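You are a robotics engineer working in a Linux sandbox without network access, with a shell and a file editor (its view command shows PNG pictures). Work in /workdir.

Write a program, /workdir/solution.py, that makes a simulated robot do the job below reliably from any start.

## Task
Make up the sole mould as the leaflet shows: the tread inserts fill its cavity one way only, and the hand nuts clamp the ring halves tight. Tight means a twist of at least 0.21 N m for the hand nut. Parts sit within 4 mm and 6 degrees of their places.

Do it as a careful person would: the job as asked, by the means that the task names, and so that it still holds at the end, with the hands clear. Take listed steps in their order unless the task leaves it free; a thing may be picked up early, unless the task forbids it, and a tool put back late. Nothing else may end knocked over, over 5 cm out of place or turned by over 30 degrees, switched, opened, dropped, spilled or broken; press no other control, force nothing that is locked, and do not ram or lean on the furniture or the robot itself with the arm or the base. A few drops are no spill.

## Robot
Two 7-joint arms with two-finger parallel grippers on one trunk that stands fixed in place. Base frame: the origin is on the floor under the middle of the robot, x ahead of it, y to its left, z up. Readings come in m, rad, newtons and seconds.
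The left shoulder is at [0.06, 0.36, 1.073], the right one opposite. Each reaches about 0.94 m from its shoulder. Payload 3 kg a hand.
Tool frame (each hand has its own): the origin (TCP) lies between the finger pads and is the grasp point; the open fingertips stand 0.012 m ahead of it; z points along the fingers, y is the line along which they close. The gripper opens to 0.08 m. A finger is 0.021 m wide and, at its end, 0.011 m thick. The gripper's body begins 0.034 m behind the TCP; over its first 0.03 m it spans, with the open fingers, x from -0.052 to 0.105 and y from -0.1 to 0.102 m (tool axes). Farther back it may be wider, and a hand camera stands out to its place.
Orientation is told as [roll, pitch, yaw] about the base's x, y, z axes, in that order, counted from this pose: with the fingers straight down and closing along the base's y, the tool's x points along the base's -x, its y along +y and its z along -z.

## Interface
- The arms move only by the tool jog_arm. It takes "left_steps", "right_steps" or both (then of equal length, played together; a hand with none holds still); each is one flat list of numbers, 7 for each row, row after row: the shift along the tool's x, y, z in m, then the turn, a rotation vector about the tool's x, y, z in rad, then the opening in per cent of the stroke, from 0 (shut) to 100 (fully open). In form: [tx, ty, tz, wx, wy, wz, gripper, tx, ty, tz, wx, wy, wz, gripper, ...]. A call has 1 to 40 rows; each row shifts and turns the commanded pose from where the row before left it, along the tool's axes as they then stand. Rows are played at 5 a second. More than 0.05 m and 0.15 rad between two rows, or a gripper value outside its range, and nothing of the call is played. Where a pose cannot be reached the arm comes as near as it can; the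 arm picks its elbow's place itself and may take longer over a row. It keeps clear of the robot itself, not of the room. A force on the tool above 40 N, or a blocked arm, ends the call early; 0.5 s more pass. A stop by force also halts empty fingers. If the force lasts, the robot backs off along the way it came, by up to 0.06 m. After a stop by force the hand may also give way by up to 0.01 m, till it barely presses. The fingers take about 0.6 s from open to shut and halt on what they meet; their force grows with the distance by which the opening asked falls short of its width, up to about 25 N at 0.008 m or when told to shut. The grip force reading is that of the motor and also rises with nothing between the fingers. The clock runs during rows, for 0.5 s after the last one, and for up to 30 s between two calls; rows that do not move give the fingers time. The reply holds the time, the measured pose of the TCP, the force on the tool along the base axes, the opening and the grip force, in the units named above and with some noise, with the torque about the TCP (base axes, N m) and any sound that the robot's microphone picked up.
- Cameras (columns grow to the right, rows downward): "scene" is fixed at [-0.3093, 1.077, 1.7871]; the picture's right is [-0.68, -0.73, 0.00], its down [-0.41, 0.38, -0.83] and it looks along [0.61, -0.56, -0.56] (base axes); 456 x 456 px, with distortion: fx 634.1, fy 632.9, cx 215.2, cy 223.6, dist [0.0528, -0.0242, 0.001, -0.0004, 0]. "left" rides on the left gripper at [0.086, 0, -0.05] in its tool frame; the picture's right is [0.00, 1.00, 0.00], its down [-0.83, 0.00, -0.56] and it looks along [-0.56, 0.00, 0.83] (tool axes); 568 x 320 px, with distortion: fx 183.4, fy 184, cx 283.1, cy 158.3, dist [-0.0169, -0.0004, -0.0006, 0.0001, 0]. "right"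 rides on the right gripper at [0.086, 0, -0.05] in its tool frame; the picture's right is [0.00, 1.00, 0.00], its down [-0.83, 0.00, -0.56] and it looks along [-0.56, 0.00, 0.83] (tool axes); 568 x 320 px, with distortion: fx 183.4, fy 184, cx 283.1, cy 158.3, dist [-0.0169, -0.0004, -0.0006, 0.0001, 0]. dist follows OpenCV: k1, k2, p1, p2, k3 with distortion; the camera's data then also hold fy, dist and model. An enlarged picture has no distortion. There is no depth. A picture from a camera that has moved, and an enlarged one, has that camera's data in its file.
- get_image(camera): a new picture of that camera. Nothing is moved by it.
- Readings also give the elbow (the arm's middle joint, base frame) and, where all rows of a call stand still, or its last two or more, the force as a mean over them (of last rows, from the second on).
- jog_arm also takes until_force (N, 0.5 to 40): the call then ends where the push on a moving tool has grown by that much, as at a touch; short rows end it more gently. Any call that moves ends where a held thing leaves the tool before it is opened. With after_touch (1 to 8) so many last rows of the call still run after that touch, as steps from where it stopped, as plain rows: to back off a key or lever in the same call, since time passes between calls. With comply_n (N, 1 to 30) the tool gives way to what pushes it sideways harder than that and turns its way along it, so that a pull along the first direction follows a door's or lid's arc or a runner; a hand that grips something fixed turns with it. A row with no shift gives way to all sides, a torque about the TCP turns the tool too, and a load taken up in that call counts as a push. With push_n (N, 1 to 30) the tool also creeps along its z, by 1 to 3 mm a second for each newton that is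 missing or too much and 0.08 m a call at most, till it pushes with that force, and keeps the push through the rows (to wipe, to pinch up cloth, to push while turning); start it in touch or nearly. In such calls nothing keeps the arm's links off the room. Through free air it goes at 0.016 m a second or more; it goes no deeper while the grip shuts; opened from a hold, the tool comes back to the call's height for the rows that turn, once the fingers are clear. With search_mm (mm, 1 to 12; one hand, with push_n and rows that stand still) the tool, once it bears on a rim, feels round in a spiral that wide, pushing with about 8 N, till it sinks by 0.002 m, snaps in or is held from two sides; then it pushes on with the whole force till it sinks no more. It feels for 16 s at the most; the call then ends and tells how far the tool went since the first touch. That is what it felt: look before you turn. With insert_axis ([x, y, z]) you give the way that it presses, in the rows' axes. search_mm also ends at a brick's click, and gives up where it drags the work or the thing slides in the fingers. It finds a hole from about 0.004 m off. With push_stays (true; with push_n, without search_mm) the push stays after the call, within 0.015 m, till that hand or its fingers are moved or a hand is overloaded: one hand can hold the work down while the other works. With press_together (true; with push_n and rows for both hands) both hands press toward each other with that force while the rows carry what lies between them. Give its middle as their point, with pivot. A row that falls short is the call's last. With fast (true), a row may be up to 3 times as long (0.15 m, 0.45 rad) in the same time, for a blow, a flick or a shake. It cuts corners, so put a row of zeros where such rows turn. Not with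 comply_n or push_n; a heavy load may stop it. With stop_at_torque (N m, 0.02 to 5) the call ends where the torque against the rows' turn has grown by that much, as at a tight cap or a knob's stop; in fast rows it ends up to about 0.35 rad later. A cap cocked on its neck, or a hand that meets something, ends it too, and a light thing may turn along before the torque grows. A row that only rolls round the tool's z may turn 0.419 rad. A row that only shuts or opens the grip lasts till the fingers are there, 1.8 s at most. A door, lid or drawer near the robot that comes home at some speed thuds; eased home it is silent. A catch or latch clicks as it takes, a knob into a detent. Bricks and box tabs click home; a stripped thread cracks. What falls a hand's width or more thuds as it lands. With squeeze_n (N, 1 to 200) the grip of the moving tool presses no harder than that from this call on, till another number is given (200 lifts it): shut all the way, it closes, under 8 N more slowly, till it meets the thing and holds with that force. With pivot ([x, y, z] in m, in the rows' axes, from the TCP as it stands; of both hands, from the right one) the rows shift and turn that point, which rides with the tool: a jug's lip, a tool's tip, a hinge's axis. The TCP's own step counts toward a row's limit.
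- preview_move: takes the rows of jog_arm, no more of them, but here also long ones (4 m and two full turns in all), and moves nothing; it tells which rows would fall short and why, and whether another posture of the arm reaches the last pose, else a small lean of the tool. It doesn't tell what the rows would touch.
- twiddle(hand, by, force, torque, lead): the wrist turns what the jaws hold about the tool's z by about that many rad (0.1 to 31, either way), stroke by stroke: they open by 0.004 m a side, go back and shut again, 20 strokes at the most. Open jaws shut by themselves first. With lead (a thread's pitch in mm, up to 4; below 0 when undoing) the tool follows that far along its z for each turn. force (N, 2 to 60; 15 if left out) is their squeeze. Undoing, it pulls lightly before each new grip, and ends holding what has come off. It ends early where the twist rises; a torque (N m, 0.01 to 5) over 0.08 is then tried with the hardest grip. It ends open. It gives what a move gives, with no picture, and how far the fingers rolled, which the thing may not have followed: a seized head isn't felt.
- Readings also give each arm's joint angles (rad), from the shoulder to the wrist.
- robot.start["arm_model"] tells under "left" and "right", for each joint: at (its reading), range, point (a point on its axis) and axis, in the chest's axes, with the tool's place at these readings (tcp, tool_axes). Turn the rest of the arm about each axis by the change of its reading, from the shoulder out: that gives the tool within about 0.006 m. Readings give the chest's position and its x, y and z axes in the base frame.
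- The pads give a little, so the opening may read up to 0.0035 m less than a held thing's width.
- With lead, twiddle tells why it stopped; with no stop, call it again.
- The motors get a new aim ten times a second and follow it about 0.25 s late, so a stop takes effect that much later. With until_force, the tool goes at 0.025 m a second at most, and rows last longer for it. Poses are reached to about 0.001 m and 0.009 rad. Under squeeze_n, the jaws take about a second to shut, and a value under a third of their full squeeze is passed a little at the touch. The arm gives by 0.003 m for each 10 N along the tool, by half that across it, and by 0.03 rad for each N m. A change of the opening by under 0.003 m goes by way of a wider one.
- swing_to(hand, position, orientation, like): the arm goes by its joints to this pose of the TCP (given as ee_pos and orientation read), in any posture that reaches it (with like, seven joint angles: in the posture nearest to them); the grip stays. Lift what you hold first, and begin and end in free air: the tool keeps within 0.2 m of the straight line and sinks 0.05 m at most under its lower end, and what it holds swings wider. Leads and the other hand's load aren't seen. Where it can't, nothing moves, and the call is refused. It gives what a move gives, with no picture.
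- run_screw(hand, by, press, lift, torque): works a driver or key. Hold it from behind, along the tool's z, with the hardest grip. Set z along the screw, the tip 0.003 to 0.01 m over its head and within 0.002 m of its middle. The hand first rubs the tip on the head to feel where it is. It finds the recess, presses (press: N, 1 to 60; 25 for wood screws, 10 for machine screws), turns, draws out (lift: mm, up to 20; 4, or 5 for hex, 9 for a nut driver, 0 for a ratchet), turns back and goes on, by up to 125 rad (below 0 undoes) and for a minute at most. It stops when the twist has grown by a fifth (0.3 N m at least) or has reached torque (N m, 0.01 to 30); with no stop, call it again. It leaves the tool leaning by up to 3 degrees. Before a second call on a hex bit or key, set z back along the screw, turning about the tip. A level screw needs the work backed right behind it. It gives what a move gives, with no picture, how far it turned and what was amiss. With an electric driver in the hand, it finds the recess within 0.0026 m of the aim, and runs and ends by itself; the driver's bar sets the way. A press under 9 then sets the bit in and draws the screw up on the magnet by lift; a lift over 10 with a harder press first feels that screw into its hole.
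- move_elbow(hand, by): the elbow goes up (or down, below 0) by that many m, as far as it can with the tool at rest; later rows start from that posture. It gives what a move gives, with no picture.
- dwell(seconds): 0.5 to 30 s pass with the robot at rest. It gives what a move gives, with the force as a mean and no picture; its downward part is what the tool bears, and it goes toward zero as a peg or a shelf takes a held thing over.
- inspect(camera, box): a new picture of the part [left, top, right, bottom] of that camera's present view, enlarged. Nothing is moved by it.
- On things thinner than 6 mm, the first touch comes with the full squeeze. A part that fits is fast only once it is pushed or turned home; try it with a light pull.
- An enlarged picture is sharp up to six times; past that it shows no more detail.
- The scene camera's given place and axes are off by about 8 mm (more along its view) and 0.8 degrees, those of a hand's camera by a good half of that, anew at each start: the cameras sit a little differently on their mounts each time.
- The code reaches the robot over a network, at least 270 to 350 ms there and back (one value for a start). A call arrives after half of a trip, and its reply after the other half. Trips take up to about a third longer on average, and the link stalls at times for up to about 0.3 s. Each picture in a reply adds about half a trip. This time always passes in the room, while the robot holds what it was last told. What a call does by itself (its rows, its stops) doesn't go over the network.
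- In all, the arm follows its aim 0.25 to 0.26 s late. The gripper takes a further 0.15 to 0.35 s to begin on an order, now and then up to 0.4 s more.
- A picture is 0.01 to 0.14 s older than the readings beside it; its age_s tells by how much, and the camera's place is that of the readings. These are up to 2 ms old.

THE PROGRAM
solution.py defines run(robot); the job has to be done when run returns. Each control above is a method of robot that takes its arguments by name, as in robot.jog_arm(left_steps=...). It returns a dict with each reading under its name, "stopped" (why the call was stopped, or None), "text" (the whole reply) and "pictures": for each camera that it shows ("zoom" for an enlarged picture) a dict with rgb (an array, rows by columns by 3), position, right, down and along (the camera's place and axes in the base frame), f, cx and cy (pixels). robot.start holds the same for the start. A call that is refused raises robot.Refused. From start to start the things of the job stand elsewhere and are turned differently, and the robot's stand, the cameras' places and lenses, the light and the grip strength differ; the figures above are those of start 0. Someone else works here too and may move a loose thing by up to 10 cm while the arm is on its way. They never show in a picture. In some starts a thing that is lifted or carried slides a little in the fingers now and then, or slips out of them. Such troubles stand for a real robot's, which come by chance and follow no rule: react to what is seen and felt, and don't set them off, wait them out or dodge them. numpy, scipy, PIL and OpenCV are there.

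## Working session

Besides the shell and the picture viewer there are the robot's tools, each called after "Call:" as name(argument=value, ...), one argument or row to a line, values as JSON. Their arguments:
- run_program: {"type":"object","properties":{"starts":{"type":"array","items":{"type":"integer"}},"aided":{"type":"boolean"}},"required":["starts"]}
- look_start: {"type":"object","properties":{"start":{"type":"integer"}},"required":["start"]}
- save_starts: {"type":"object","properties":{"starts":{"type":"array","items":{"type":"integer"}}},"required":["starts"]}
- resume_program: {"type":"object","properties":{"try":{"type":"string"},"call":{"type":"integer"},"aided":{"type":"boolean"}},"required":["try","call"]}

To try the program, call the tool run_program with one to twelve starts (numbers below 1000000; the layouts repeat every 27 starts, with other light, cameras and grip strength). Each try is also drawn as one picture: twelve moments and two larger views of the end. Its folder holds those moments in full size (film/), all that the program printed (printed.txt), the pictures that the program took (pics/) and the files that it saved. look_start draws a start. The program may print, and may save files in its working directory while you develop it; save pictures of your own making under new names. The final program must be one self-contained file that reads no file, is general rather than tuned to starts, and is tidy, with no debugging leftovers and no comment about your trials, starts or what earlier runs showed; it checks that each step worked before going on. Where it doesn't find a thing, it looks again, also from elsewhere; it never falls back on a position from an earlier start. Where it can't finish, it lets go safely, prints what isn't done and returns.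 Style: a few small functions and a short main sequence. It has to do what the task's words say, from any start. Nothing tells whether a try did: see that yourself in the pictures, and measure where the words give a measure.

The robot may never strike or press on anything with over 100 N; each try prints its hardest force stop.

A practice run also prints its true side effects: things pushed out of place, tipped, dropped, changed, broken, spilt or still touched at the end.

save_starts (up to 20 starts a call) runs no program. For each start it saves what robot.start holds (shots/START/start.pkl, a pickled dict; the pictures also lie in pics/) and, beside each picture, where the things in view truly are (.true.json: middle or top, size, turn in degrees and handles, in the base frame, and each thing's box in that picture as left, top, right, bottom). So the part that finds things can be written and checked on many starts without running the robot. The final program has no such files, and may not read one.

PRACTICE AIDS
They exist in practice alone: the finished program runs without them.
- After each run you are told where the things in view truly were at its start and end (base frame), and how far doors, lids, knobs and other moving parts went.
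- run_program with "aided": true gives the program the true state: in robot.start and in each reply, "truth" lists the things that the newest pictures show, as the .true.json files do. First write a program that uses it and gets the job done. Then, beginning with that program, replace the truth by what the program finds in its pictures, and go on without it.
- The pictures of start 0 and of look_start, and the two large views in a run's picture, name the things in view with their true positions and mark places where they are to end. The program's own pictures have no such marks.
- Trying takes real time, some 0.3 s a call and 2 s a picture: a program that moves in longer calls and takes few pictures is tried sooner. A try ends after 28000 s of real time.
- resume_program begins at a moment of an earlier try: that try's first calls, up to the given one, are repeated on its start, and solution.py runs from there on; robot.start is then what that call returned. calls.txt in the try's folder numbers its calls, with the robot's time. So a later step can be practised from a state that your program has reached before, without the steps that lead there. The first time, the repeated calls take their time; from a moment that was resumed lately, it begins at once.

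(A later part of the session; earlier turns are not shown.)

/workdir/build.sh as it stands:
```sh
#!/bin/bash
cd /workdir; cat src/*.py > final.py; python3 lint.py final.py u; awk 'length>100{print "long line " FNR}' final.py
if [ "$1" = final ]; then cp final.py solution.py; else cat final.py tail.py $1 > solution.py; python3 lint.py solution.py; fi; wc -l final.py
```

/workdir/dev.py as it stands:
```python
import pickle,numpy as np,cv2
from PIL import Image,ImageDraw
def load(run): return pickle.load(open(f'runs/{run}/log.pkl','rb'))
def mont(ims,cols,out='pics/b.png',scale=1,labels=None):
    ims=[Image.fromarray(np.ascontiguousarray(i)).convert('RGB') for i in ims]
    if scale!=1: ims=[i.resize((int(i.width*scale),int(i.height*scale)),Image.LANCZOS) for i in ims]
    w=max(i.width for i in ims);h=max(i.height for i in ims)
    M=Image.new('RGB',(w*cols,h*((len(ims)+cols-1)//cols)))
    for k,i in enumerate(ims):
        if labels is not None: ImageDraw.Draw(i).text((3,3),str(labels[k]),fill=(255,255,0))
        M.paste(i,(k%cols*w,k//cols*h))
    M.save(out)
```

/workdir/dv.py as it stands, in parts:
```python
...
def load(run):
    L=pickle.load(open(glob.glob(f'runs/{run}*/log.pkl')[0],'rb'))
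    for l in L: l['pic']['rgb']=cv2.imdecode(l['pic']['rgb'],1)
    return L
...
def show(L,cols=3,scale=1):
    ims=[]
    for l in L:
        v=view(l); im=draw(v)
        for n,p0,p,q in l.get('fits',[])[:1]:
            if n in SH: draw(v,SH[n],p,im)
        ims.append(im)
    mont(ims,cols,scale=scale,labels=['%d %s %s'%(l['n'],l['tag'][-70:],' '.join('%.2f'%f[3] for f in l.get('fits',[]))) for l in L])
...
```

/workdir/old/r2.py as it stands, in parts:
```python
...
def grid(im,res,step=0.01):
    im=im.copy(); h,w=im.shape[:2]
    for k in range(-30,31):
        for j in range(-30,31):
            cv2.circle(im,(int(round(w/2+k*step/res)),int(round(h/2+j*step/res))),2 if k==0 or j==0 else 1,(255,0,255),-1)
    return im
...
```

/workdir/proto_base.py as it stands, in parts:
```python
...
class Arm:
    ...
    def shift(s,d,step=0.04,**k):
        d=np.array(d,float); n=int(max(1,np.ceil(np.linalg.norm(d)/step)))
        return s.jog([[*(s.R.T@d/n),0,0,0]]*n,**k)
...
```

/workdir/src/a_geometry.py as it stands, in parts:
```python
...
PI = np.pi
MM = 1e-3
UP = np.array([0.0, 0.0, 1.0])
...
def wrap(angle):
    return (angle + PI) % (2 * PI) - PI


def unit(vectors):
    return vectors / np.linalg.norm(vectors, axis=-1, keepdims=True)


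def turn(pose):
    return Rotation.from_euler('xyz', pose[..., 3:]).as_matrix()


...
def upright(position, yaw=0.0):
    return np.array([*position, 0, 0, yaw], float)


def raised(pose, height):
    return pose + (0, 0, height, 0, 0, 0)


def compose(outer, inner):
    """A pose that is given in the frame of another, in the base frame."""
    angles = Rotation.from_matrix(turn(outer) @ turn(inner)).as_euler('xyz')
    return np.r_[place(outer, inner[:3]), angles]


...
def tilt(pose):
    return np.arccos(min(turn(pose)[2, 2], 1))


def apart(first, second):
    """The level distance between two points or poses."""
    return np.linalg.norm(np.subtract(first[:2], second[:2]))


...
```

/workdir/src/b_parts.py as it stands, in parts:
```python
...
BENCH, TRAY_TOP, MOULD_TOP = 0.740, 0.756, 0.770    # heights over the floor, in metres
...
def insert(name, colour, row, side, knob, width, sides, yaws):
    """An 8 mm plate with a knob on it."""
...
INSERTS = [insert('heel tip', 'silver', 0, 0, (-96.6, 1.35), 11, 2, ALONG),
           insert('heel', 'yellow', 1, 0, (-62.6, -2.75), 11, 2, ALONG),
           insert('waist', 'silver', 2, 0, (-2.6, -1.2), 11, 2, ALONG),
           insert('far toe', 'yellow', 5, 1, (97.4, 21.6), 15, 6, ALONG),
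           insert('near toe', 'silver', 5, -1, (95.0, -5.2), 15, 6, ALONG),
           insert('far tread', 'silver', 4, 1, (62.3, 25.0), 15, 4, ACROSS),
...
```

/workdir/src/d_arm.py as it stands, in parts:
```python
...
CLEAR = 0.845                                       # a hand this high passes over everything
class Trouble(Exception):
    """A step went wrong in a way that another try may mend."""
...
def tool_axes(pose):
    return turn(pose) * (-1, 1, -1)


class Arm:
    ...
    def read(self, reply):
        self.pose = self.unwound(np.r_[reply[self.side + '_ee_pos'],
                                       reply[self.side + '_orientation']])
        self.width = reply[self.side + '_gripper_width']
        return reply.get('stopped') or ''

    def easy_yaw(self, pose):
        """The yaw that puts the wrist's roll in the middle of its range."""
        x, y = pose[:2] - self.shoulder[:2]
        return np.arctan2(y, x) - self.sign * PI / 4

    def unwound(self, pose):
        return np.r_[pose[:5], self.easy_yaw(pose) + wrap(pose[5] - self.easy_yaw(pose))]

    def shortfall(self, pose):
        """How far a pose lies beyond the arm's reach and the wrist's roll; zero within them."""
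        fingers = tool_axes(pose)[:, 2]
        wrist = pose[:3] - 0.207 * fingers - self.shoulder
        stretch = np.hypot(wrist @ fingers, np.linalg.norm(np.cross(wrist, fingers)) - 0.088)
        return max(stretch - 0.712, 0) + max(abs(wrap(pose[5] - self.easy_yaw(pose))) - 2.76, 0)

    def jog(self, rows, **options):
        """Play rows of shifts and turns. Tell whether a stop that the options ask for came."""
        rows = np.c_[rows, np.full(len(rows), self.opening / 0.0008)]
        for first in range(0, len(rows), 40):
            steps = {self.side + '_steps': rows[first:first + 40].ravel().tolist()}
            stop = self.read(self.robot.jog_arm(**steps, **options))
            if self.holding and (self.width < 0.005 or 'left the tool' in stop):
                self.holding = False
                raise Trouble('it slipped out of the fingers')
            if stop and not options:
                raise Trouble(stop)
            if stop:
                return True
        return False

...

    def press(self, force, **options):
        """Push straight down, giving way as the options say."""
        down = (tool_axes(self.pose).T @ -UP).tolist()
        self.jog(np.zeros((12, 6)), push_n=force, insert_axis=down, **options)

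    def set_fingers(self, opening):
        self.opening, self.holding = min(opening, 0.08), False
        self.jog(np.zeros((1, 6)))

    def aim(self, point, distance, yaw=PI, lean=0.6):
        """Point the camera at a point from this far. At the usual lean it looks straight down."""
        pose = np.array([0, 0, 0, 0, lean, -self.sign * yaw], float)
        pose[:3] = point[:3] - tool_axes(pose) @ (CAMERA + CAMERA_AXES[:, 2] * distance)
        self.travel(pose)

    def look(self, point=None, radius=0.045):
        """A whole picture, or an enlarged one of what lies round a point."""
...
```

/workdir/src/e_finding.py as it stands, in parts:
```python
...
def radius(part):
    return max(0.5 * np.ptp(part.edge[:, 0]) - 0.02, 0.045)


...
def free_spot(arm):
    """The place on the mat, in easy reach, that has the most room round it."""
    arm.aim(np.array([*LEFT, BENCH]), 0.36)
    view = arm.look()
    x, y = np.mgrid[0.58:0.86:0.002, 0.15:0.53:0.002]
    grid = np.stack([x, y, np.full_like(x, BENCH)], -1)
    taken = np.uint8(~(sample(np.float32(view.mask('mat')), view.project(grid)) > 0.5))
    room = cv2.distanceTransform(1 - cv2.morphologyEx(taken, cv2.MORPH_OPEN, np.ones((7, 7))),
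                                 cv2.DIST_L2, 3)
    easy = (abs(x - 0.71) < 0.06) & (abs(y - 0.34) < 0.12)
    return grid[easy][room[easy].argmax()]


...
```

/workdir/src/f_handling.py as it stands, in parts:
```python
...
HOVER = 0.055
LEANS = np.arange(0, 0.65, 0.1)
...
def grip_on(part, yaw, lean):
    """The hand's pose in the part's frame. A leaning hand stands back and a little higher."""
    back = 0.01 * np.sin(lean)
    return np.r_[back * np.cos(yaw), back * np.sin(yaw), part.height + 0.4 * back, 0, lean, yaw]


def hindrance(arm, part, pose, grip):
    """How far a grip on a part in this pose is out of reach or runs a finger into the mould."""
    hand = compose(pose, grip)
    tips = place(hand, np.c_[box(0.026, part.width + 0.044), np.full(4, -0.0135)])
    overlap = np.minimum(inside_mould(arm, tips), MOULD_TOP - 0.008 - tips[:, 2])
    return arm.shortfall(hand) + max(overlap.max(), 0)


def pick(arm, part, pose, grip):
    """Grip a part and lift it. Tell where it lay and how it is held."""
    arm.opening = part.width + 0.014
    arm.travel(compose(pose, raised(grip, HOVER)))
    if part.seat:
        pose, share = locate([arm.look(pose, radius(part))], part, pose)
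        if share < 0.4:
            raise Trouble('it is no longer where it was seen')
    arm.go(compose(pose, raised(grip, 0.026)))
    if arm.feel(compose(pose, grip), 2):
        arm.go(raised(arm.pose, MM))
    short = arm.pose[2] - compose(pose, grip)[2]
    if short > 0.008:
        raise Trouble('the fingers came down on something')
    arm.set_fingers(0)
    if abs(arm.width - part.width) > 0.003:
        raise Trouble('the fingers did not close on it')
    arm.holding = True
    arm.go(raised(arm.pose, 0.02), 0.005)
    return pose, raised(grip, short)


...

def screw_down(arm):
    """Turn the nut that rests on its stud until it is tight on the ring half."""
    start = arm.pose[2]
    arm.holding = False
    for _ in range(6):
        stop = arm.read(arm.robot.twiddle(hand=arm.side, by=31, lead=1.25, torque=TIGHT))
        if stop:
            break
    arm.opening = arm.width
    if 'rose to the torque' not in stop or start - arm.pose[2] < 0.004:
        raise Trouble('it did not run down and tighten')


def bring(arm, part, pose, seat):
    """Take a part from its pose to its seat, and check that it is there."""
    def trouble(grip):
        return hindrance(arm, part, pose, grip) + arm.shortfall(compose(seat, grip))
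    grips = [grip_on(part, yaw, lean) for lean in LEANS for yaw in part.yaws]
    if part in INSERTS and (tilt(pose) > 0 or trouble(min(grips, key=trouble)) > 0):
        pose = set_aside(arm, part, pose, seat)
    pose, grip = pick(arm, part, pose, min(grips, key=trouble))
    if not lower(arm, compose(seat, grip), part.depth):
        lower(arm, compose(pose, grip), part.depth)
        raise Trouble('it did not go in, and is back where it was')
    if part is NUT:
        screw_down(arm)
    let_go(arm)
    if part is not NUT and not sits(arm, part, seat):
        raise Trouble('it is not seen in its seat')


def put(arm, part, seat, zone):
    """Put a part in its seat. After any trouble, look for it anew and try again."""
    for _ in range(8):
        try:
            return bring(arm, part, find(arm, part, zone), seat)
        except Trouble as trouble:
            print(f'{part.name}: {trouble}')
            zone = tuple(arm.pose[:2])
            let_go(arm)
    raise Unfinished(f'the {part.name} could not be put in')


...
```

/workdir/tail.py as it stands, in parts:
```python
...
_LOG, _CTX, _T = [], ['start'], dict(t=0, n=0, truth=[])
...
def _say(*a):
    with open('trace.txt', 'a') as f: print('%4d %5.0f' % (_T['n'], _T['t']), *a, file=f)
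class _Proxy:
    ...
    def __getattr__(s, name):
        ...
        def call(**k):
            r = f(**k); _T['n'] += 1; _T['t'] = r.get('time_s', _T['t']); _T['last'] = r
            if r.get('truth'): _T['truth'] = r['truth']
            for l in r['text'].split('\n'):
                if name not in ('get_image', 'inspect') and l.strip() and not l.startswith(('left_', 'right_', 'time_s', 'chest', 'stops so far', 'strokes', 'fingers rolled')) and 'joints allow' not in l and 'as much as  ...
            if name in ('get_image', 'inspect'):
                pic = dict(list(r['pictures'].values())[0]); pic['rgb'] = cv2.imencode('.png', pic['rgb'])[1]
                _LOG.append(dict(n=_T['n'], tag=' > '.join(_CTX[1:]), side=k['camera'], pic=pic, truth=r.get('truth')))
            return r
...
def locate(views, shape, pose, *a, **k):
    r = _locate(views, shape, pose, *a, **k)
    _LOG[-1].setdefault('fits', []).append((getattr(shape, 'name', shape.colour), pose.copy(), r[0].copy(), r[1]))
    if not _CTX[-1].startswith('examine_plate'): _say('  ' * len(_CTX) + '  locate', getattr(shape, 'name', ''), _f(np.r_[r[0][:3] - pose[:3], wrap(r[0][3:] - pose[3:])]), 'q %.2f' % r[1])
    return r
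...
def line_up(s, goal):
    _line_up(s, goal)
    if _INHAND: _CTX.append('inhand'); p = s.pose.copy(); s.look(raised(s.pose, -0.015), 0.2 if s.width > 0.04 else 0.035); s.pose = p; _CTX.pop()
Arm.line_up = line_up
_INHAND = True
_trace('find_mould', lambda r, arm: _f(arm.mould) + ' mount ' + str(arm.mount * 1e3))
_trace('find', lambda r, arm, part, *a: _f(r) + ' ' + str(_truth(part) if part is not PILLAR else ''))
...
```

View /workdir/pics/b.png

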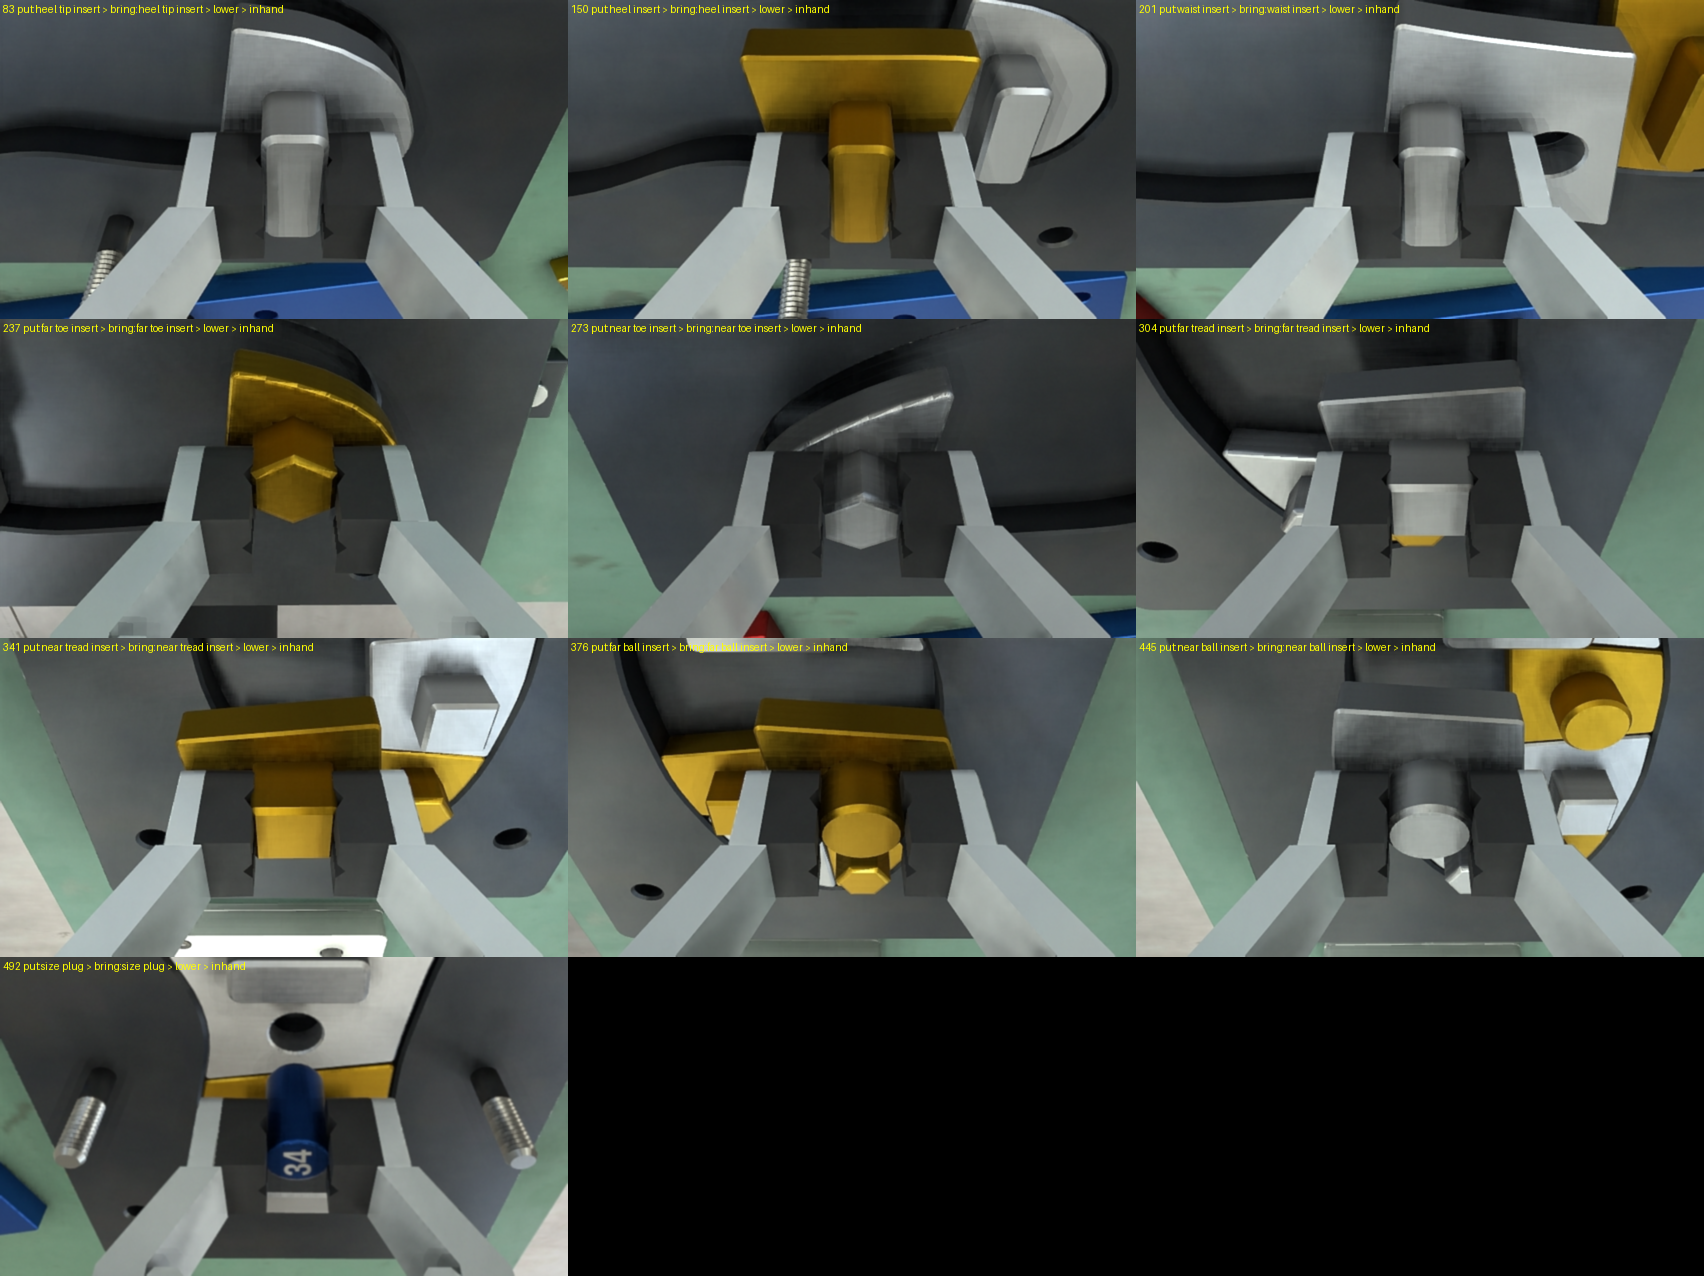

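```bash
cd /workdir && python3 - <<'E'
s=open('src/b_parts.py').read()
s=s.replace("[7.2]","[6.4]")
open('src/b_parts.py','w').write(s)
s=open('src/d_arm.py').read()
a=s.index("    def shortfall("); b=s.index("    def jog(")
s=s[:a]+'''    def overstretch(self, pose):
        """How much farther than the arm's length a pose needs the wrist to be."""
        fingers = tool_axes(pose)[:, 2]
        wrist = pose[:3] - 0.207 * fingers - self.shoulder
        stretch = np.hypot(wrist @ fingers, np.linalg.norm(np.cross(wrist, fingers)) - 0.088)
        return max(stretch - 0.712, 0)

    def shortfall(self, pose):
        """How far a pose lies beyond the arm's reach and the wrist's roll; zero within them."""
        return self.overstretch(pose) + max(abs(wrap(pose[5] - self.easy_yaw(pose))) - 2.76, 0)

'''+s[b:]
a=s.index("    def go("); b=s.index("    def press(")
s=s[:a]+'''    def line_to(self, goal, step):
        change = self.unwound(goal) - self.pose
        count = int(max(np.linalg.norm(change[:3]) / step, np.linalg.norm(change[3:]) / 0.13)) + 1
        return np.linspace(self.pose, self.pose + change, count + 1)

    def follow(self, path, **options):
        axes = tool_axes(path)
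        back = np.swapaxes(axes[:-1], 1, 2)
        shifts = (back @ np.diff(path[:, :3], axis=0)[..., None])[..., 0]
        turns = Rotation.from_matrix(back @ axes[1:]).as_rotvec()
        return self.jog(np.c_[shifts, turns], **options)

    def go(self, goal, step=0.03, **options):
        return self.follow(self.line_to(goal, step), **options)

    def travel(self, goal):
        """Up, across and down to a pose. The way across bends inward where the arm is too short."""
        if self.pose[2] < CLEAR - 0.005:
            self.go(raised(self.pose, CLEAR - self.pose[2]))
        path = self.line_to(raised(goal, max(CLEAR - goal[2], 0)), 0.025)
        for pose in path[1:-1]:
            pose[:2] += unit(self.shoulder[:2] - pose[:2]) * 1.3 * self.overstretch(pose)
        self.follow(path)
        self.go(goal)

    def feel(self, shift, force):
        """Creep along a shift. Tell whether something was met on the way."""
        return self.go(self.pose + np.r_[shift, 0, 0, 0], MM, until_force=force)

    def line_up(self, goal):
        """Come down to a pose from straight above, judging the line by several readings."""
        miss = goal[:2] - self.pose[:2]
        for _ in range(3):
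            self.go(np.r_[self.pose[:2] + miss, raised(goal, 0.012)[2:]])
            line = []
            for height in (0.008, 0.004, 0):
                self.go(raised(self.pose, goal[2] + height - self.pose[2]), until_force=5)
                line.append(self.pose[:2])
            miss = goal[:2] - np.mean(line, axis=0)
            if np.linalg.norm(miss) < 0.0007:
                break

'''+s[b:]
open('src/d_arm.py','w').write(s)

s=open('src/e_finding.py').read()
s=s.replace('''    """The place on the mat, in easy reach, that has the most room round it."""''','''    """A place on the mat, in easy reach, that has room for an insert."""''')
s=s.replace('''    easy = (abs(x - 0.71) < 0.06) & (abs(y - 0.34) < 0.12)
    return grid[easy][room[easy].argmax()]''','''    merit = np.minimum(room * 0.002, 0.06) - 0.15 * np.hypot(2 * (x - 0.7), y - 0.32)
    return grid.reshape(-1, 3)[merit.argmax()]''')
open('src/e_finding.py','w').write(s)

s=open('src/f_handling.py').read()
a=s.index("def pick("); b=s.index("def screw_down(")
s=s[:a]+'''def direct_grip(arm, part, pose, seat):
    """The most upright grip that serves both here and at the seat, and how far it falls short."""
    leans = LEANS[:2] if part in INSERTS else LEANS
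    grips = [grip_on(part, yaw, lean) for lean in leans for yaw in part.yaws]
    costs = [hindrance(arm, part, pose, grip) + arm.shortfall(compose(seat, grip)) for grip in grips]
    return grips[np.argmin(costs)], min(costs)


def any_grip(arm, part, pose):
    """The handiest grip that gets an insert from where it lies."""
    def cost(grip):
        askew = abs(wrap((grip[5] - part.yaws[0]) * part.sides)) / part.sides
        return 100 * hindrance(arm, part, pose, grip) + grip[4] + 3 * askew
    return min((grip_on(part, yaw, lean) for lean in LEANS for yaw in np.arange(24) * PI / 12),
               key=cost)


def pick(arm, part, pose, grip):
    """Grip a part and lift it. Tell where it lay and how it is held."""
    arm.opening = part.width + 0.014
    hover = compose(pose, raised(grip, HOVER))
    arm.travel(hover)
    if apart(arm.pose, hover) > 0.01:
        raise Trouble('it is out of reach')
    if part.seat:
        pose, share = locate([arm.look(pose, radius(part))], part, pose)
        if share < 0.4:
            raise Trouble('it is no longer where it was seen')
    arm.go(compose(pose, raised(grip, 0.026)))
    if arm.feel(-0.026 * turn(pose)[:, 2], 2):
        arm.go(raised(arm.pose, MM))
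    short = arm.pose[2] - compose(pose, grip)[2]
    if short > 0.008:
        raise Trouble('the fingers came down on something')
    arm.set_fingers(0)
    if abs(arm.width - part.width) > 0.003:
        raise Trouble('the fingers did not close on it')
    arm.holding = True
    arm.go(raised(arm.pose, 0.02), 0.005)
    return pose, raised(grip, short)


def lower(arm, hand, depth):
    """Lower the held part into a seat, feeling for the way in. Tell whether it went in."""
    arm.travel(raised(hand, depth + 0.025))
    arm.line_up(raised(hand, depth + 0.006))
    arm.feel(-UP * (depth + 0.01), 5)
    if arm.pose[2] > hand[2] + 0.0025:
        arm.press(14, comply_n=1)
    if arm.pose[2] > hand[2] + 0.6 * depth:
        arm.press(14, search_mm=3)
    return arm.pose[2] < hand[2] + 0.6 * depth


def let_go(arm):
    """Open the fingers a little and lift them clear."""
    arm.set_fingers(max(arm.opening, arm.width + 0.006))
    arm.go(raised(arm.pose, HOVER))


def set_down(arm):
    """Lower what the hand may hold until it rests on something, and let go."""
    if arm.holding:
        arm.feel(UP * (BENCH + 0.012 - arm.pose[2]), 3)
    let_go(arm)


def set_aside(arm, part, pose, seat):
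    """Move an insert to a free spot, and turn it so that one grip takes it on to its seat."""
    def cost(goal):
        hand = arm.unwound(compose(goal, grip))
        short = arm.shortfall(hand) + direct_grip(arm, part, goal, seat)[1]
        return 100 * short + abs(hand[5] - arm.pose[5])
    spot = free_spot(arm)
    _, grip = pick(arm, part, pose, any_grip(arm, part, pose))
    goal = min((upright(spot, yaw) for yaw in np.arange(24) * PI / 12), key=cost)
    arm.travel(raised(compose(goal, grip), 0.015))
    set_down(arm)
    return goal


'''+s[b:]
a=s.index("    def trouble(grip):"); b=s.index("    if not lower(")
s=s[:a]+'''    if part in INSERTS and (tilt(pose) > 0.05 or direct_grip(arm, part, pose, seat)[1] > 0):
        pose = set_aside(arm, part, pose, seat)
    pose, grip = pick(arm, part, pose, direct_grip(arm, part, pose, seat)[0])
'''+s[b:]
s=s.replace('''        lower(arm, compose(pose, grip), part.depth)
''','''        lower(arm, compose(pose, grip), part.depth)
        let_go(arm)
''')
s=s.replace('''            zone = tuple(arm.pose[:2])
            let_go(arm)''','''            zone = tuple(arm.pose[:2])
            set_down(arm)''')
open('src/f_handling.py','w').write(s)

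s=open('tail.py').read()
s=s.replace("if _INHAND: _CTX","if s.width > 0.025: _CTX")
s=s.replace('''_INHAND = True
''','''_set_down = set_down
def set_down(arm):
    _set_down(arm)
    if _CTX[-1].startswith('put') and 'left the tool' in str(_T.get('slip')):
        _T['slip'] = None; _CTX.append('slip'); p = np.r_[arm.pose[:2], 0.76]; arm.opening = 0.08
        for w in ((0.2, PI, 0.6), (0.2, PI, 0.1), (0.2, PI / 2, 0.1)):
            arm.aim(p, *w); arm.look(); arm.look(p, 0.08)
        _say('   SLIP', [(t['name'], t['centre'], t['yaw'], t['tilt']) for t in _T['truth'] if t['tilt'] or apart(t['centre'], p) < 0.07]); _CTX.pop()
''')
s=s.replace("_T['last'] = r\n","_T['last'] = r\n            if 'left the tool' in r['text']: _T['slip'] = r['text']\n")
open('tail.py','w').write(s)
E
./build.sh
```

```text
unused: ['run']
long line 689
838 final.py
```

Call:
run_program(
  starts=[1,3],
  aided=true,
)

```text
start 1: the program ran to its end; ended at 1485 s after 837 calls; force stops 0; side effects: none; picture: runs/023_start1/film.png
truly, at the start (base frame, m): heel tip insert middle [0.722, 0.331, 0.75], turned 72.0 degrees; heel insert middle [0.843, 0.251, 0.75], turned -58.0 degrees; waist insert middle [0.634, 0.417, 0.75], turned -77.0 degrees; size plug middle [0.645, -0.32, 0.767], turned -83.0 degrees; ball insert middle [0.931, 0.32, 0.75], turned 28.0 degrees; ball insert middle [0.648, 0.25, 0.75], turned -35.0 degrees; tread insert middle [0.739, 0.42, 0.75], turned -116.0 degrees; tread insert middle [0.833, 0.336, 0.75], turned 157.0 degrees; toe insert middle [0.61, 0.324, 0.75], turned -126.0 degrees; toe insert middle [0.755, 0.238, 0.75], turned -88.0 degrees; guide pillar middle [0.698, -0.249, 0.763], turned -90.0 degrees; guide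 pillar middle [0.698, -0.293, 0.763], turned -90.0 degrees; guide pillar middle [0.698, -0.337, 0.763], turned -90.0 degrees; guide pillar middle [0.698, -0.381, 0.763], turned -90.0 degrees; ring half middle [0.892, 0.049, 0.755], turned -76.0 degrees; ring half middle [0.912, -0.276, 0.755], turned -80.0 degrees
truly, at the end (base frame, m): heel tip insert middle [0.69, 0.1, 0.77], turned -91.0 degrees; heel insert middle [0.689, 0.064, 0.77], turned -91.0 degrees; waist insert middle [0.69, 0.02, 0.77], turned -91.0 degrees; size plug middle [0.689, 0.031, 0.771], turned -91.0 degrees; ball insert middle [0.671, -0.025, 0.77], turned -90.0 degrees; ball insert middle [0.711, -0.027, 0.77], turned -90.0 degrees; tread insert middle [0.674, -0.063, 0.77], turned -90.0 degrees; tread insert middle [0.714, -0.063, 0.77], turned -90.0 degrees; toe insert middle [0.68, -0.1, 0.77], turned -90.0 degrees; toe insert middle [0.713, -0.102, 0.77], turned -90.0 degrees; guide pillar middle [0.75, 0.125, 0.773], turned -91.0 degrees; guide pillar middle [0.63, 0.125, 0.773], turned -77.0 degrees; guide pillar middle [0.698, -0.336, 0.763], turned -101.0 degrees; guide pillar middle [0.698, -0.381, 0.763], turned -90.0 degrees; ring half middle [0.892, 0.049, 0.755], turned -76.0 degrees; ring half middle [0.912, -0.276, 0.755], turned -80.0 degrees
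guide pillar: it is not seen in its seat
guide pillar: it did not go in, and is back where it was
guide pillar: it did not go in, and is back where it was
guide pillar: it did not go in, and is back where it was
guide pillar: it did not go in, and is back where it was
guide pillar: it did not go in, and is back where it was
guide pillar: it did not go in, and is back where it was
guide pillar: it did not go in, and is back where it was
Not done: the guide pillar could not be put in

start 3: the program ran to its end; ended at 170 s after 108 calls; force stops 0; side effects: none; picture: runs/023_start3/film.png
truly, at the start (base frame, m): heel tip insert middle [0.729, 0.318, 0.75], turned 93.0 degrees; heel insert middle [0.802, 0.223, 0.75], turned -82.0 degrees; waist insert middle [0.626, 0.451, 0.75], turned -69.0 degrees; size plug middle [0.642, -0.307, 0.767], turned -104.0 degrees; ball insert middle [0.805, 0.451, 0.75], turned 8.0 degrees; ball insert middle [0.629, 0.205, 0.75], turned -9.0 degrees; tread insert middle [0.734, 0.422, 0.75], turned -99.0 degrees; tread insert middle [0.81, 0.292, 0.75], turned 177.0 degrees; toe insert middle [0.61, 0.288, 0.75], turned -135.0 degrees; toe insert middle [0.7, 0.232, 0.75], turned -110.0 degrees; guide pillar middle [0.698, -0.249, 0.763], turned -90.0 degrees; guide pillar middle [0.698, -0.293, 0.763], turned -90.0 degrees; guide pillar middle [0.698, -0.337, 0.763], turned -90.0 degrees; guide pillar middle [0.698, -0.381, 0.763], turned -90.0 degrees; ring half middle [0.905, 0.126, 0.755], turned -91.0 degrees; ring half middle [0.878, -0.198, 0.755], turned -78.0 degrees
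truly, at the end (base frame, m): heel tip insert middle [0.69, 0.097, 0.77], turned -91.0 degrees; heel insert middle [0.802, 0.223, 0.75], turned -82.0 degrees; waist insert middle [0.626, 0.451, 0.75], turned -69.0 degrees; size plug middle [0.642, -0.307, 0.767], turned -104.0 degrees; ball insert middle [0.805, 0.451, 0.75], turned 8.0 degrees; ball insert middle [0.629, 0.205, 0.75], turned -9.0 degrees; tread insert middle [0.734, 0.422, 0.75], turned -99.0 degrees; tread insert middle [0.81, 0.292, 0.75], turned 177.0 degrees; toe insert middle [0.61, 0.288, 0.75], turned -135.0 degrees; toe insert middle [0.7, 0.232, 0.75], turned -110.0 degrees; guide pillar middle [0.698, -0.249, 0.763], turned -90.0 degrees; guide pillar middle [0.698, -0.293, 0.763], turned -90.0 degrees; guide pillar middle [0.698, -0.337, 0.763], turned -90.0 degrees; guide pillar middle [0.698, -0.381, 0.763], turned -90.0 degrees; ring half middle [0.905, 0.126, 0.755], turned -91.0 degrees; ring half middle [0.878, -0.198, 0.755], turned -78.0 degrees
heel tip insert: it slipped out of the fingers
Not done: the heel tip insert was not found
```

```bash
cd /workdir; grep -v examine_plate runs/023_start1/trace.txt | cut -c1-170 | head -150 | awk '{$1=$1};1'; echo; cut -c1-200 runs/023_start3/trace.txt
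```

```text
29 44 find_mould (691.2 -0.2 770.0 | 0.0 0.0 -89.5) mount [-4.2 -1.2 -3.1 -2.3 2.2 -8.3]
58 91 find_mould (689.4 -0.5 770.0 | 0.0 0.0 -90.2) mount [-2.3 3. 6. -1.4 0.9 4.9]
62 101 find:heel tip insert (722.3 334.2 740.0 | 0.0 0.0 71.9) [([0.722, 0.331, 0.75], 72.0, 0)]
65 107 locate heel tip insert (-0.9 -0.3 0.0 | 0.0 0.0 -0.4) q 0.85
70 119 pick:heel tip insert grip (0.0 0.0 22.2 | 0.0 0.0 90.0) short 2.7 w 11.2
82 140 feel {} [0.6 0.4 0.3] F [ 0.7 -0.2 0.4]
85 143 locate heel tip insert (-1.3 -0.3 0.0 | 0.0 0.0 -0.6) q 0.89
85 143 sits:heel tip insert True [([0.69, 0.099, 0.77], -91.0, 0)]
85 143 put:heel tip insert DONE
90 152 find:heel insert (840.6 248.2 740.0 | 0.0 0.0 -58.2) [([0.843, 0.251, 0.75], -58.0, 0)]
93 161 locate heel insert (0.4 1.1 0.0 | 0.0 0.0 -0.4) q 0.81
98 173 pick:heel insert grip (0.0 0.0 21.9 | 0.0 0.0 90.0) short 2.4 w 11.7
106 187 feel {} [0. 1.4 0.2] F [ 1.3 -0.6 -2.2]
109 189 locate heel insert (-0.4 -0.9 0.0 | 0.0 0.0 -1.0) q 0.85
109 189 sits:heel insert True [([0.689, 0.062, 0.77], -91.0, 0)]
109 189 put:heel insert DONE
114 198 find:waist insert (637.9 401.9 740.0 | 0.0 0.0 -77.0) [([0.634, 0.417, 0.75], -77.0, 0)]
117 209 locate waist insert (-3.6 -2.5 0.0 | 0.0 0.0 -0.6) q 0.84
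122 220 pick:waist insert grip (0.0 0.0 21.9 | 0.0 0.0 90.0) short 2.4 w 11.0
138 243 feel {} [ 1.2 -1. 3.9] F [ 1.5 -0.3 -0.4]
139 246 press {'comply_n': 1} [ 0.3 -1.7 0.8] F [ 2.7 0.5 12.7]
142 249 locate waist insert (-0.4 -0.8 0.0 | 0.0 0.0 -0.7) q 0.87
142 249 sits:waist insert True [([0.69, 0.017, 0.77], -91.0, 0)]
142 249 put:waist insert DONE
147 258 find:far toe insert (752.2 241.3 740.0 | 0.0 0.0 -86.7) [([0.755, 0.238, 0.75], -88.0, 0)]
150 264 locate far toe insert (0.5 0.9 0.0 | 0.0 0.0 -0.4) q 0.72
155 276 pick:far toe insert grip (0.0 -1.0 23.1 | 0.0 5.7 -90.0) short 3.2 w 15.4
167 295 feel {} [-0.5 0.4 1.6] F [0.4 0. 1.6]
170 298 locate far toe insert (-1.4 -1.1 0.0 | 0.0 0.0 -0.3) q 0.70
170 298 sits:far toe insert True [([0.712, -0.102, 0.77], -91.0, 0)]
170 298 put:far toe insert DONE
175 305 find:near toe insert (616.3 325.2 740.0 | 0.0 0.0 -125.9) [([0.61, 0.324, 0.75], -126.0, 0)]
178 313 locate near toe insert (-0.7 -0.5 0.0 | 0.0 0.0 -1.2) q 0.79
183 325 pick:near toe insert grip (0.0 0.0 22.5 | 0.0 0.0 90.0) short 3.0 w 15.1
199 348 feel {} [0.9 0.6 8.9] F [1.3 0.8 1.3]
200 351 press {'comply_n': 1} [ 2.6 -0. 1. ] F [ 0.8 -1. 12.3]
203 354 locate near toe insert (-0.8 0.5 0.0 | 0.0 0.0 -0.1) q 0.72
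203 354 sits:near toe insert True [([0.68, -0.1, 0.77], -90.0, 0)]
203 354 put:near toe insert DONE
208 363 find:far tread insert (832.4 334.6 740.0 | 0.0 0.0 157.0) [([0.833, 0.336, 0.75], 157.0, 0)]
211 372 locate far tread insert (0.9 0.6 0.0 | 0.0 0.0 -0.2) q 0.83
216 384 pick:far tread insert grip (0.0 0.0 23.9 | 0.0 0.0 0.0) short 4.4 w 14.5
228 403 feel {} [-1.1 -1. -1.3] F [-0.2 -0.1 0.3]
231 406 locate far tread insert (-1.7 0.6 0.0 | 0.0 0.0 0.8) q 0.85
231 406 sits:far tread insert True [([0.713, -0.062, 0.77], -89.0, 0)]
231 406 put:far tread insert DONE
237 415 find:near tread insert (740.3 419.3 740.0 | 0.0 0.0 -116.3) [([0.739, 0.42, 0.75], -116.0, 0)]
240 423 locate near tread insert (-1.0 0.9 0.0 | 0.0 0.0 -0.5) q 0.82
245 434 pick:near tread insert grip (0.0 0.0 21.2 | 0.0 0.0 0.0) short 1.7 w 15.1
261 458 feel {} [0.3 0.3 0.9] F [-0.6 0. 0.9]
264 461 locate near tread insert (0.2 -0.1 0.0 | 0.0 0.0 -0.2) q 0.70
264 461 sits:near tread insert True [([0.674, -0.063, 0.77], -90.0, 0)]
264 461 put:near tread insert DONE
269 469 find:far ball insert (647.6 249.2 740.0 | 0.0 0.0 -34.9) [([0.648, 0.25, 0.75], -35.0, 0)]
272 476 locate far ball insert (-1.0 -0.4 0.0 | 0.0 0.0 -0.5) q 0.80
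277 489 pick:far ball insert grip (0.0 0.0 24.2 | 0.0 0.0 0.0) short 4.7 w 16.2
289 505 feel {} [-1. -0.2 8.5] F [-0.5 0.2 -0.7]
290 509 press {'comply_n': 1} [-0.1 -2. 4.9] F [-0.9 -1.5 13.4]
293 512 locate far ball insert (0.8 -1.7 0.0 | 0.0 0.0 -0.4) q 0.69
293 512 sits:far ball insert True [([0.711, -0.027, 0.77], -90.0, 0)]
293 512 put:far ball insert DONE
298 519 find:near ball insert (931.2 316.8 740.0 | 0.0 0.0 27.6) [([0.931, 0.32, 0.75], 28.0, 0)]
301 523 free_spot [700. 320. 740.]
304 528 locate near ball insert (0.2 1.9 0.0 | 0.0 0.0 0.3) q 0.86
309 542 pick:near ball insert grip (-4.2 2.4 25.4 | 0.0 28.6 150.0) short 4.0 w 15.7
315 554 set_aside:near ball insert (700.0 320.0 740.0 | 0.0 0.0 30.0)
319 563 locate near ball insert (-0.7 -1.6 0.0 | 0.0 0.0 -0.5) q 0.85
324 575 pick:near ball insert grip (0.0 0.0 23.3 | 0.0 0.0 0.0) short 3.8 w 15.4
332 590 feel {} [ 0.7 -1.1 -0.3] F [-0.2 0.3 1.5]
335 593 locate near ball insert (-0.8 1.1 0.0 | 0.0 0.0 0.1) q 0.76
335 593 sits:near ball insert True [([0.671, -0.025, 0.77], -90.0, 0)]
335 593 put:near ball insert DONE
341 607 locate waist insert (0.6 1.3 0.0 | 0.0 0.0 -1.0) q 0.91
341 607 plug_seat (690.6 29.3 760.0 | 0.0 0.0 -90.5)
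350 620 locate size plug (-4.9 -0.2 0.0 | 0.0 0.0 0.0) q 1.00
350 620 find:size plug (645.9 -320.8 756.0 | 0.0 0.0 -82.0) [([0.645, -0.32, 0.767], -83.0, 0)]
357 636 pick:size plug grip (0.0 0.0 21.2 | 0.0 0.0 180.0) short -1.8 w 12.8
369 653 feel {} [0.2 1.7 9.8] F [0.1 0. 0.4]
370 656 press {'comply_n': 1} [ 0.8 1.7 10.3] F [ 0.1 0.6 13.4]
371 660 !! the right tool went since the first touch: [-0.0033, -0.0001, -0.0095]
371 660 !! stopped in row 12 (right hand): it sank and bears again, or is held from two sides; the commanded pose is now the measured one
371 660 press {'search_mm': 3} [-2. 1. 1.6] F [ 0.3 -1.1 1.2]
374 663 locate size plug (-0.4 -0.0 0.0 | 0.0 0.0 -9.0) q 0.93
374 663 sits:size plug True [([0.689, 0.031, 0.771], -91.0, 0)]
374 663 put:size plug DONE
378 670 locate (4.3 6.2 0.0 | 0.0 0.0 0.6) q 0.75
381 674 locate guide pillar (1.0 -1.1 0.0 | 0.0 0.0 0.0) q 1.00
381 674 find:guide pillar (699.5 -249.1 744.0 | 0.0 0.0 -89.4)
388 689 pick:guide pillar grip (0.0 -3.9 36.1 | 0.0 22.9 -90.0) short 0.5 w 8.7
404 714 feel {} [ 0.6 -0.6 -0.2] F [ 1. -0.6 -0.1]
407 716 locate guide pillar (2.4 0.5 0.0 | 0.0 0.0 6.7) q 0.68
407 716 sits:guide pillar True
407 716 put:guide pillar DONE
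410 723 locate (4.1 5.7 0.0 | 0.0 0.0 0.4) q 0.91
413 728 locate guide pillar (1.9 7.9 0.0 | 0.0 0.0 0.0) q 0.00
417 732 locate guide pillar (1.8 -0.0 0.0 | 0.0 0.0 0.0) q 1.00
417 732 find:guide pillar (699.7 -292.5 744.0 | 0.0 0.0 -89.6)
424 751 pick:guide pillar grip (0.0 0.0 32.0 | 0.0 0.0 -90.0) short -2.0 w 9.2
436 768 feel {} [-1.1 0.3 15.3] F [-0.7 -0.5 -1.6]
437 771 press {'comply_n': 1} [ 2.8 1.1 14.2] F [ 2. 0.4 14.3]
438 777 !! the right tool went since the first touch: [0.0023, -0.0002, -0.0159]
438 777 !! stopped in row 12 (right hand): it sank and bears again, or is held from two sides; the commanded pose is now the measured one
438 777 press {'search_mm': 3} [ 3.7 1.6 -1.8] F [ 0.1 -1.4 1.8]
441 780 locate guide pillar (7.9 0.9 0.0 | 0.0 0.0 -4.9) q 0.32
441 780 sits:guide pillar False
441 780 bring:guide pillar TROUBLE it is not seen in its seat (634.6 125.2 838.4 | -0.3 1.4 180.3) w 14.9
446 786 locate (11.7 -10.4 0.0 | 0.0 0.0 0.5) q 0.52
449 789 locate guide pillar (2.4 2.2 0.0 | 0.0 0.0 0.0) q 0.00
453 793 locate guide pillar (-3.9 -4.0 0.0 | 0.0 0.0 0.0) q 0.00
457 797 locate guide pillar (6.3 5.1 0.0 | 0.0 0.0 0.0) q 0.27
461 800 locate guide pillar (4.1 -1.9 0.0 | 0.0 0.0 0.0) q 0.00
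465 804 locate (1.6 -16.3 0.0 | 0.0 0.0 0.7) q 0.41
468 809 locate guide pillar (6.0 -1.4 0.0 | 0.0 0.0 0.0) q 0.00
472 813 locate guide pillar (2.8 4.9 0.0 | 0.0 0.0 0.0) q 0.00
476 817 locate guide pillar (-3.9 -1.2 0.0 | 0.0 0.0 0.0) q 1.00
476 817 find:guide pillar (698.6 -336.8 744.0 | 0.0 0.0 -89.3)
483 833 pick:guide pillar grip (0.0 0.0 33.5 | 0.0 0.0 -90.0) short -0.5 w 8.9
495 851 feel {} [ 0. -0.2 35.6] F [-0.3 0.2 0.8]
496 854 press {'comply_n': 1} [ 2.4 0.5 35.4] F [ 1.2 -1.3 15.1]
497 871 !! the right tool went since the first touch: [0.0003, -0.0027, -0.0008]
497 871 press {'search_mm': 3} [ 1.7 -1.9 35.6] F [0.6 1.2 7.5]
513 896 feel {} [-0.5 -0.3 -1.9] F [ 0.4 -0.2 0.4]
515 899 bring:guide pillar TROUBLE it did not go in, and is back where it was (698.6 -336.4 828.2 | 0.1 -0.1 180.1) w 15.1
520 904 locate (3.5 5.6 0.0 | 0.0 0.0 0.5) q 0.82
523 908 locate guide pillar (3.1 -5.6 0.0 | 0.0 0.0 0.0) q 0.00
527 912 locate guide pillar (-6.2 5.2 0.0 | 0.0 0.0 0.0) q 0.00
531 916 locate guide pillar (-1.9 -0.9 0.0 | 0.0 0.0 0.0) q 1.00
531 916 find:guide pillar (698.7 -337.6 744.0 | 0.0 0.0 -89.5)
538 933 pick:guide pillar grip (0.0 0.0 31.8 | 0.0 0.0 -90.0) short -2.2 w 8.8
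550 951 feel {} [-0.4 -1.4 36.8] F [0.2 0.4 0.1]
551 954 press {'comply_n': 1} [-0.2 -1. 36.4] F [-1.6 -0.8 13.4]
552 971 !! the right tool went since the first touch: [0.0002, -0.0028, -0.0009]
552 971 press {'search_mm': 3} [ 1.4 -3.7 35.6] F [0.5 0.3 7.2]
568 993 feel {} [ 0.4 0.6 10.7] F [-0.3 0.8 0.5]
569 996 press {'comply_n': 1} [ 0.7 0.1 -1.6] F [ 0.6 -0.6 13.3]
571 1000 bring:guide pillar TROUBLE it did not go in, and is back where it was (700.7 -338.1 821.9 | 0.1 -0.4 180.5) w 15.1
576 1006 locate (3.1 4.9 0.0 | 0.0 0.0 0.5) q 0.47
579 1009 locate guide pillar (1.1 -4.8 0.0 | 0.0 0.0 0.0) q 0.00
583 1013 locate guide pillar (-5.7 -0.7 0.0 | 0.0 0.0 0.0) q 0.00
587 1017 locate guide pillar (-1.7 -0.2 0.0 | 0.0 0.0 0.0) q 1.00
587 1017 find:guide pillar (698.0 -338.6 744.0 | 0.0 0.0 -89.5)
594 1032 pick:guide pillar grip (0.0 0.0 33.5 | 0.0 0.0 -90.0) short -0.5 w 9.2
606 1050 feel {} [-0.6 0.9 37.2] F [-0.5 0. 1.7]
607 1054 press {'comply_n': 1} [ 0.2 1.8 36.7] F [-0.1 -1. 12.7]
608 1070 !! the right tool went since the first touch: [0.0008, -0.0027, -0.0012]
608 1070 press {'search_mm': 3} [ 1.5 -0.8 35.6] F [1.9 1.5 7.3]
624 1095 feel {} [ 0.8 1.1 -3. ] F [-0.6 -0.6 2.4]
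626 1098 bring:guide pillar TROUBLE it did not go in, and is back where it was (696.8 -337.0 829.0 | 0.0 -0.2 180.8) w 15.0
631 1104 locate (3.4 5.5 0.0 | 0.0 0.0 0.4) q 0.85
634 1108 locate guide pillar (7.3 3.7 0.0 | 0.0 0.0 0.0) q 0.00

  29    46     find_mould (689.3 -0.4 770.0 | 0.0 0.0 -90.2) mount [ 1.2  1.6  0.9 -0.8  0.1  0.8]
  58    94     find_mould (689.8 0.7 770.0 | 0.0 0.0 -89.8) mount [-8.8  3.2 -1.5 -4.8 -1.6 -0. ]
  62   103         examine_plate:heel tip insert 0.95 0.24 0.23 0.33 0.27
  62   103       find:heel tip insert (730.0 322.1 740.0 | 0.0 0.0 93.1) [([0.729, 0.318, 0.75], 93.0, 0)]
  65   109           locate heel tip insert (-2.8 -1.5 0.0 | 0.0 0.0 0.2) q 0.65
  70   121         pick:heel tip insert grip (0.0 0.0 22.3 | 0.0 0.0 90.0) short 2.8 w 10.5
  78   135         lower TROUBLE it slipped out of the fingers (692.2 96.6 811.0 | -0.2 -0.1 0.1) w 0.3
  84   145         examine_plate:heel tip insert 0.28
  85   145         examine_plate:heel tip insert 0.25
  86   145         examine_plate:heel tip insert 0.36
  87   145         examine_plate:heel tip insert 0.28
  88   145         examine_plate:heel tip insert 0.13
  92   152         examine_plate:heel tip insert 0.32
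  93   152         examine_plate:heel tip insert 0.21
  94   152         examine_plate:heel tip insert 0.40
  95   152         examine_plate:heel tip insert 0.21
  99   159         examine_plate:heel tip insert 0.26
 100   159         examine_plate:heel tip insert 0.21
 101   159         examine_plate:heel tip insert 0.36
 105   166         examine_plate:heel tip insert 0.21
 106   166         examine_plate:heel tip insert 0.23
 107   166         examine_plate:heel tip insert 0.25
 108   166         examine_plate:heel tip insert 0.16
```

```bash
cd /workdir && ls -l --time-style=full-iso runs/018_start*/calls.txt runs/023_start*/{calls.txt,trace.txt,log.pkl} runs/018_start*/log.pkl runs/022_start1/log.pkl | awk '{print $7,$9}'; python3 -c "
from dv import *
L=load('023_start1')
show([l for l in L if l['n'] in (293,374,407,441,446,465)])
"
```

```text
00:00:00.000000000 runs/018_start0/calls.txt
08:19:39.512659372 runs/018_start0/log.pkl
00:00:00.000000000 runs/018_start3/calls.txt
08:19:37.392659246 runs/018_start3/log.pkl
00:00:00.000000000 runs/018_start4/calls.txt
08:19:56.432660378 runs/018_start4/log.pkl
00:00:00.000000000 runs/018_start5/calls.txt
08:19:38.052659285 runs/018_start5/log.pkl
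00:00:00.000000000 runs/018_start6/calls.txt
08:19:36.668659203 runs/018_start6/log.pkl
09:15:04.748857034 runs/022_start1/log.pkl
00:00:00.000000000 runs/023_start1/calls.txt
09:37:10.664935851 runs/023_start1/log.pkl
09:37:09.374764205 runs/023_start1/trace.txt
00:00:00.000000000 runs/023_start3/calls.txt
09:21:05.328878468 runs/023_start3/log.pkl
09:21:05.312878467 runs/023_start3/trace.txt
```

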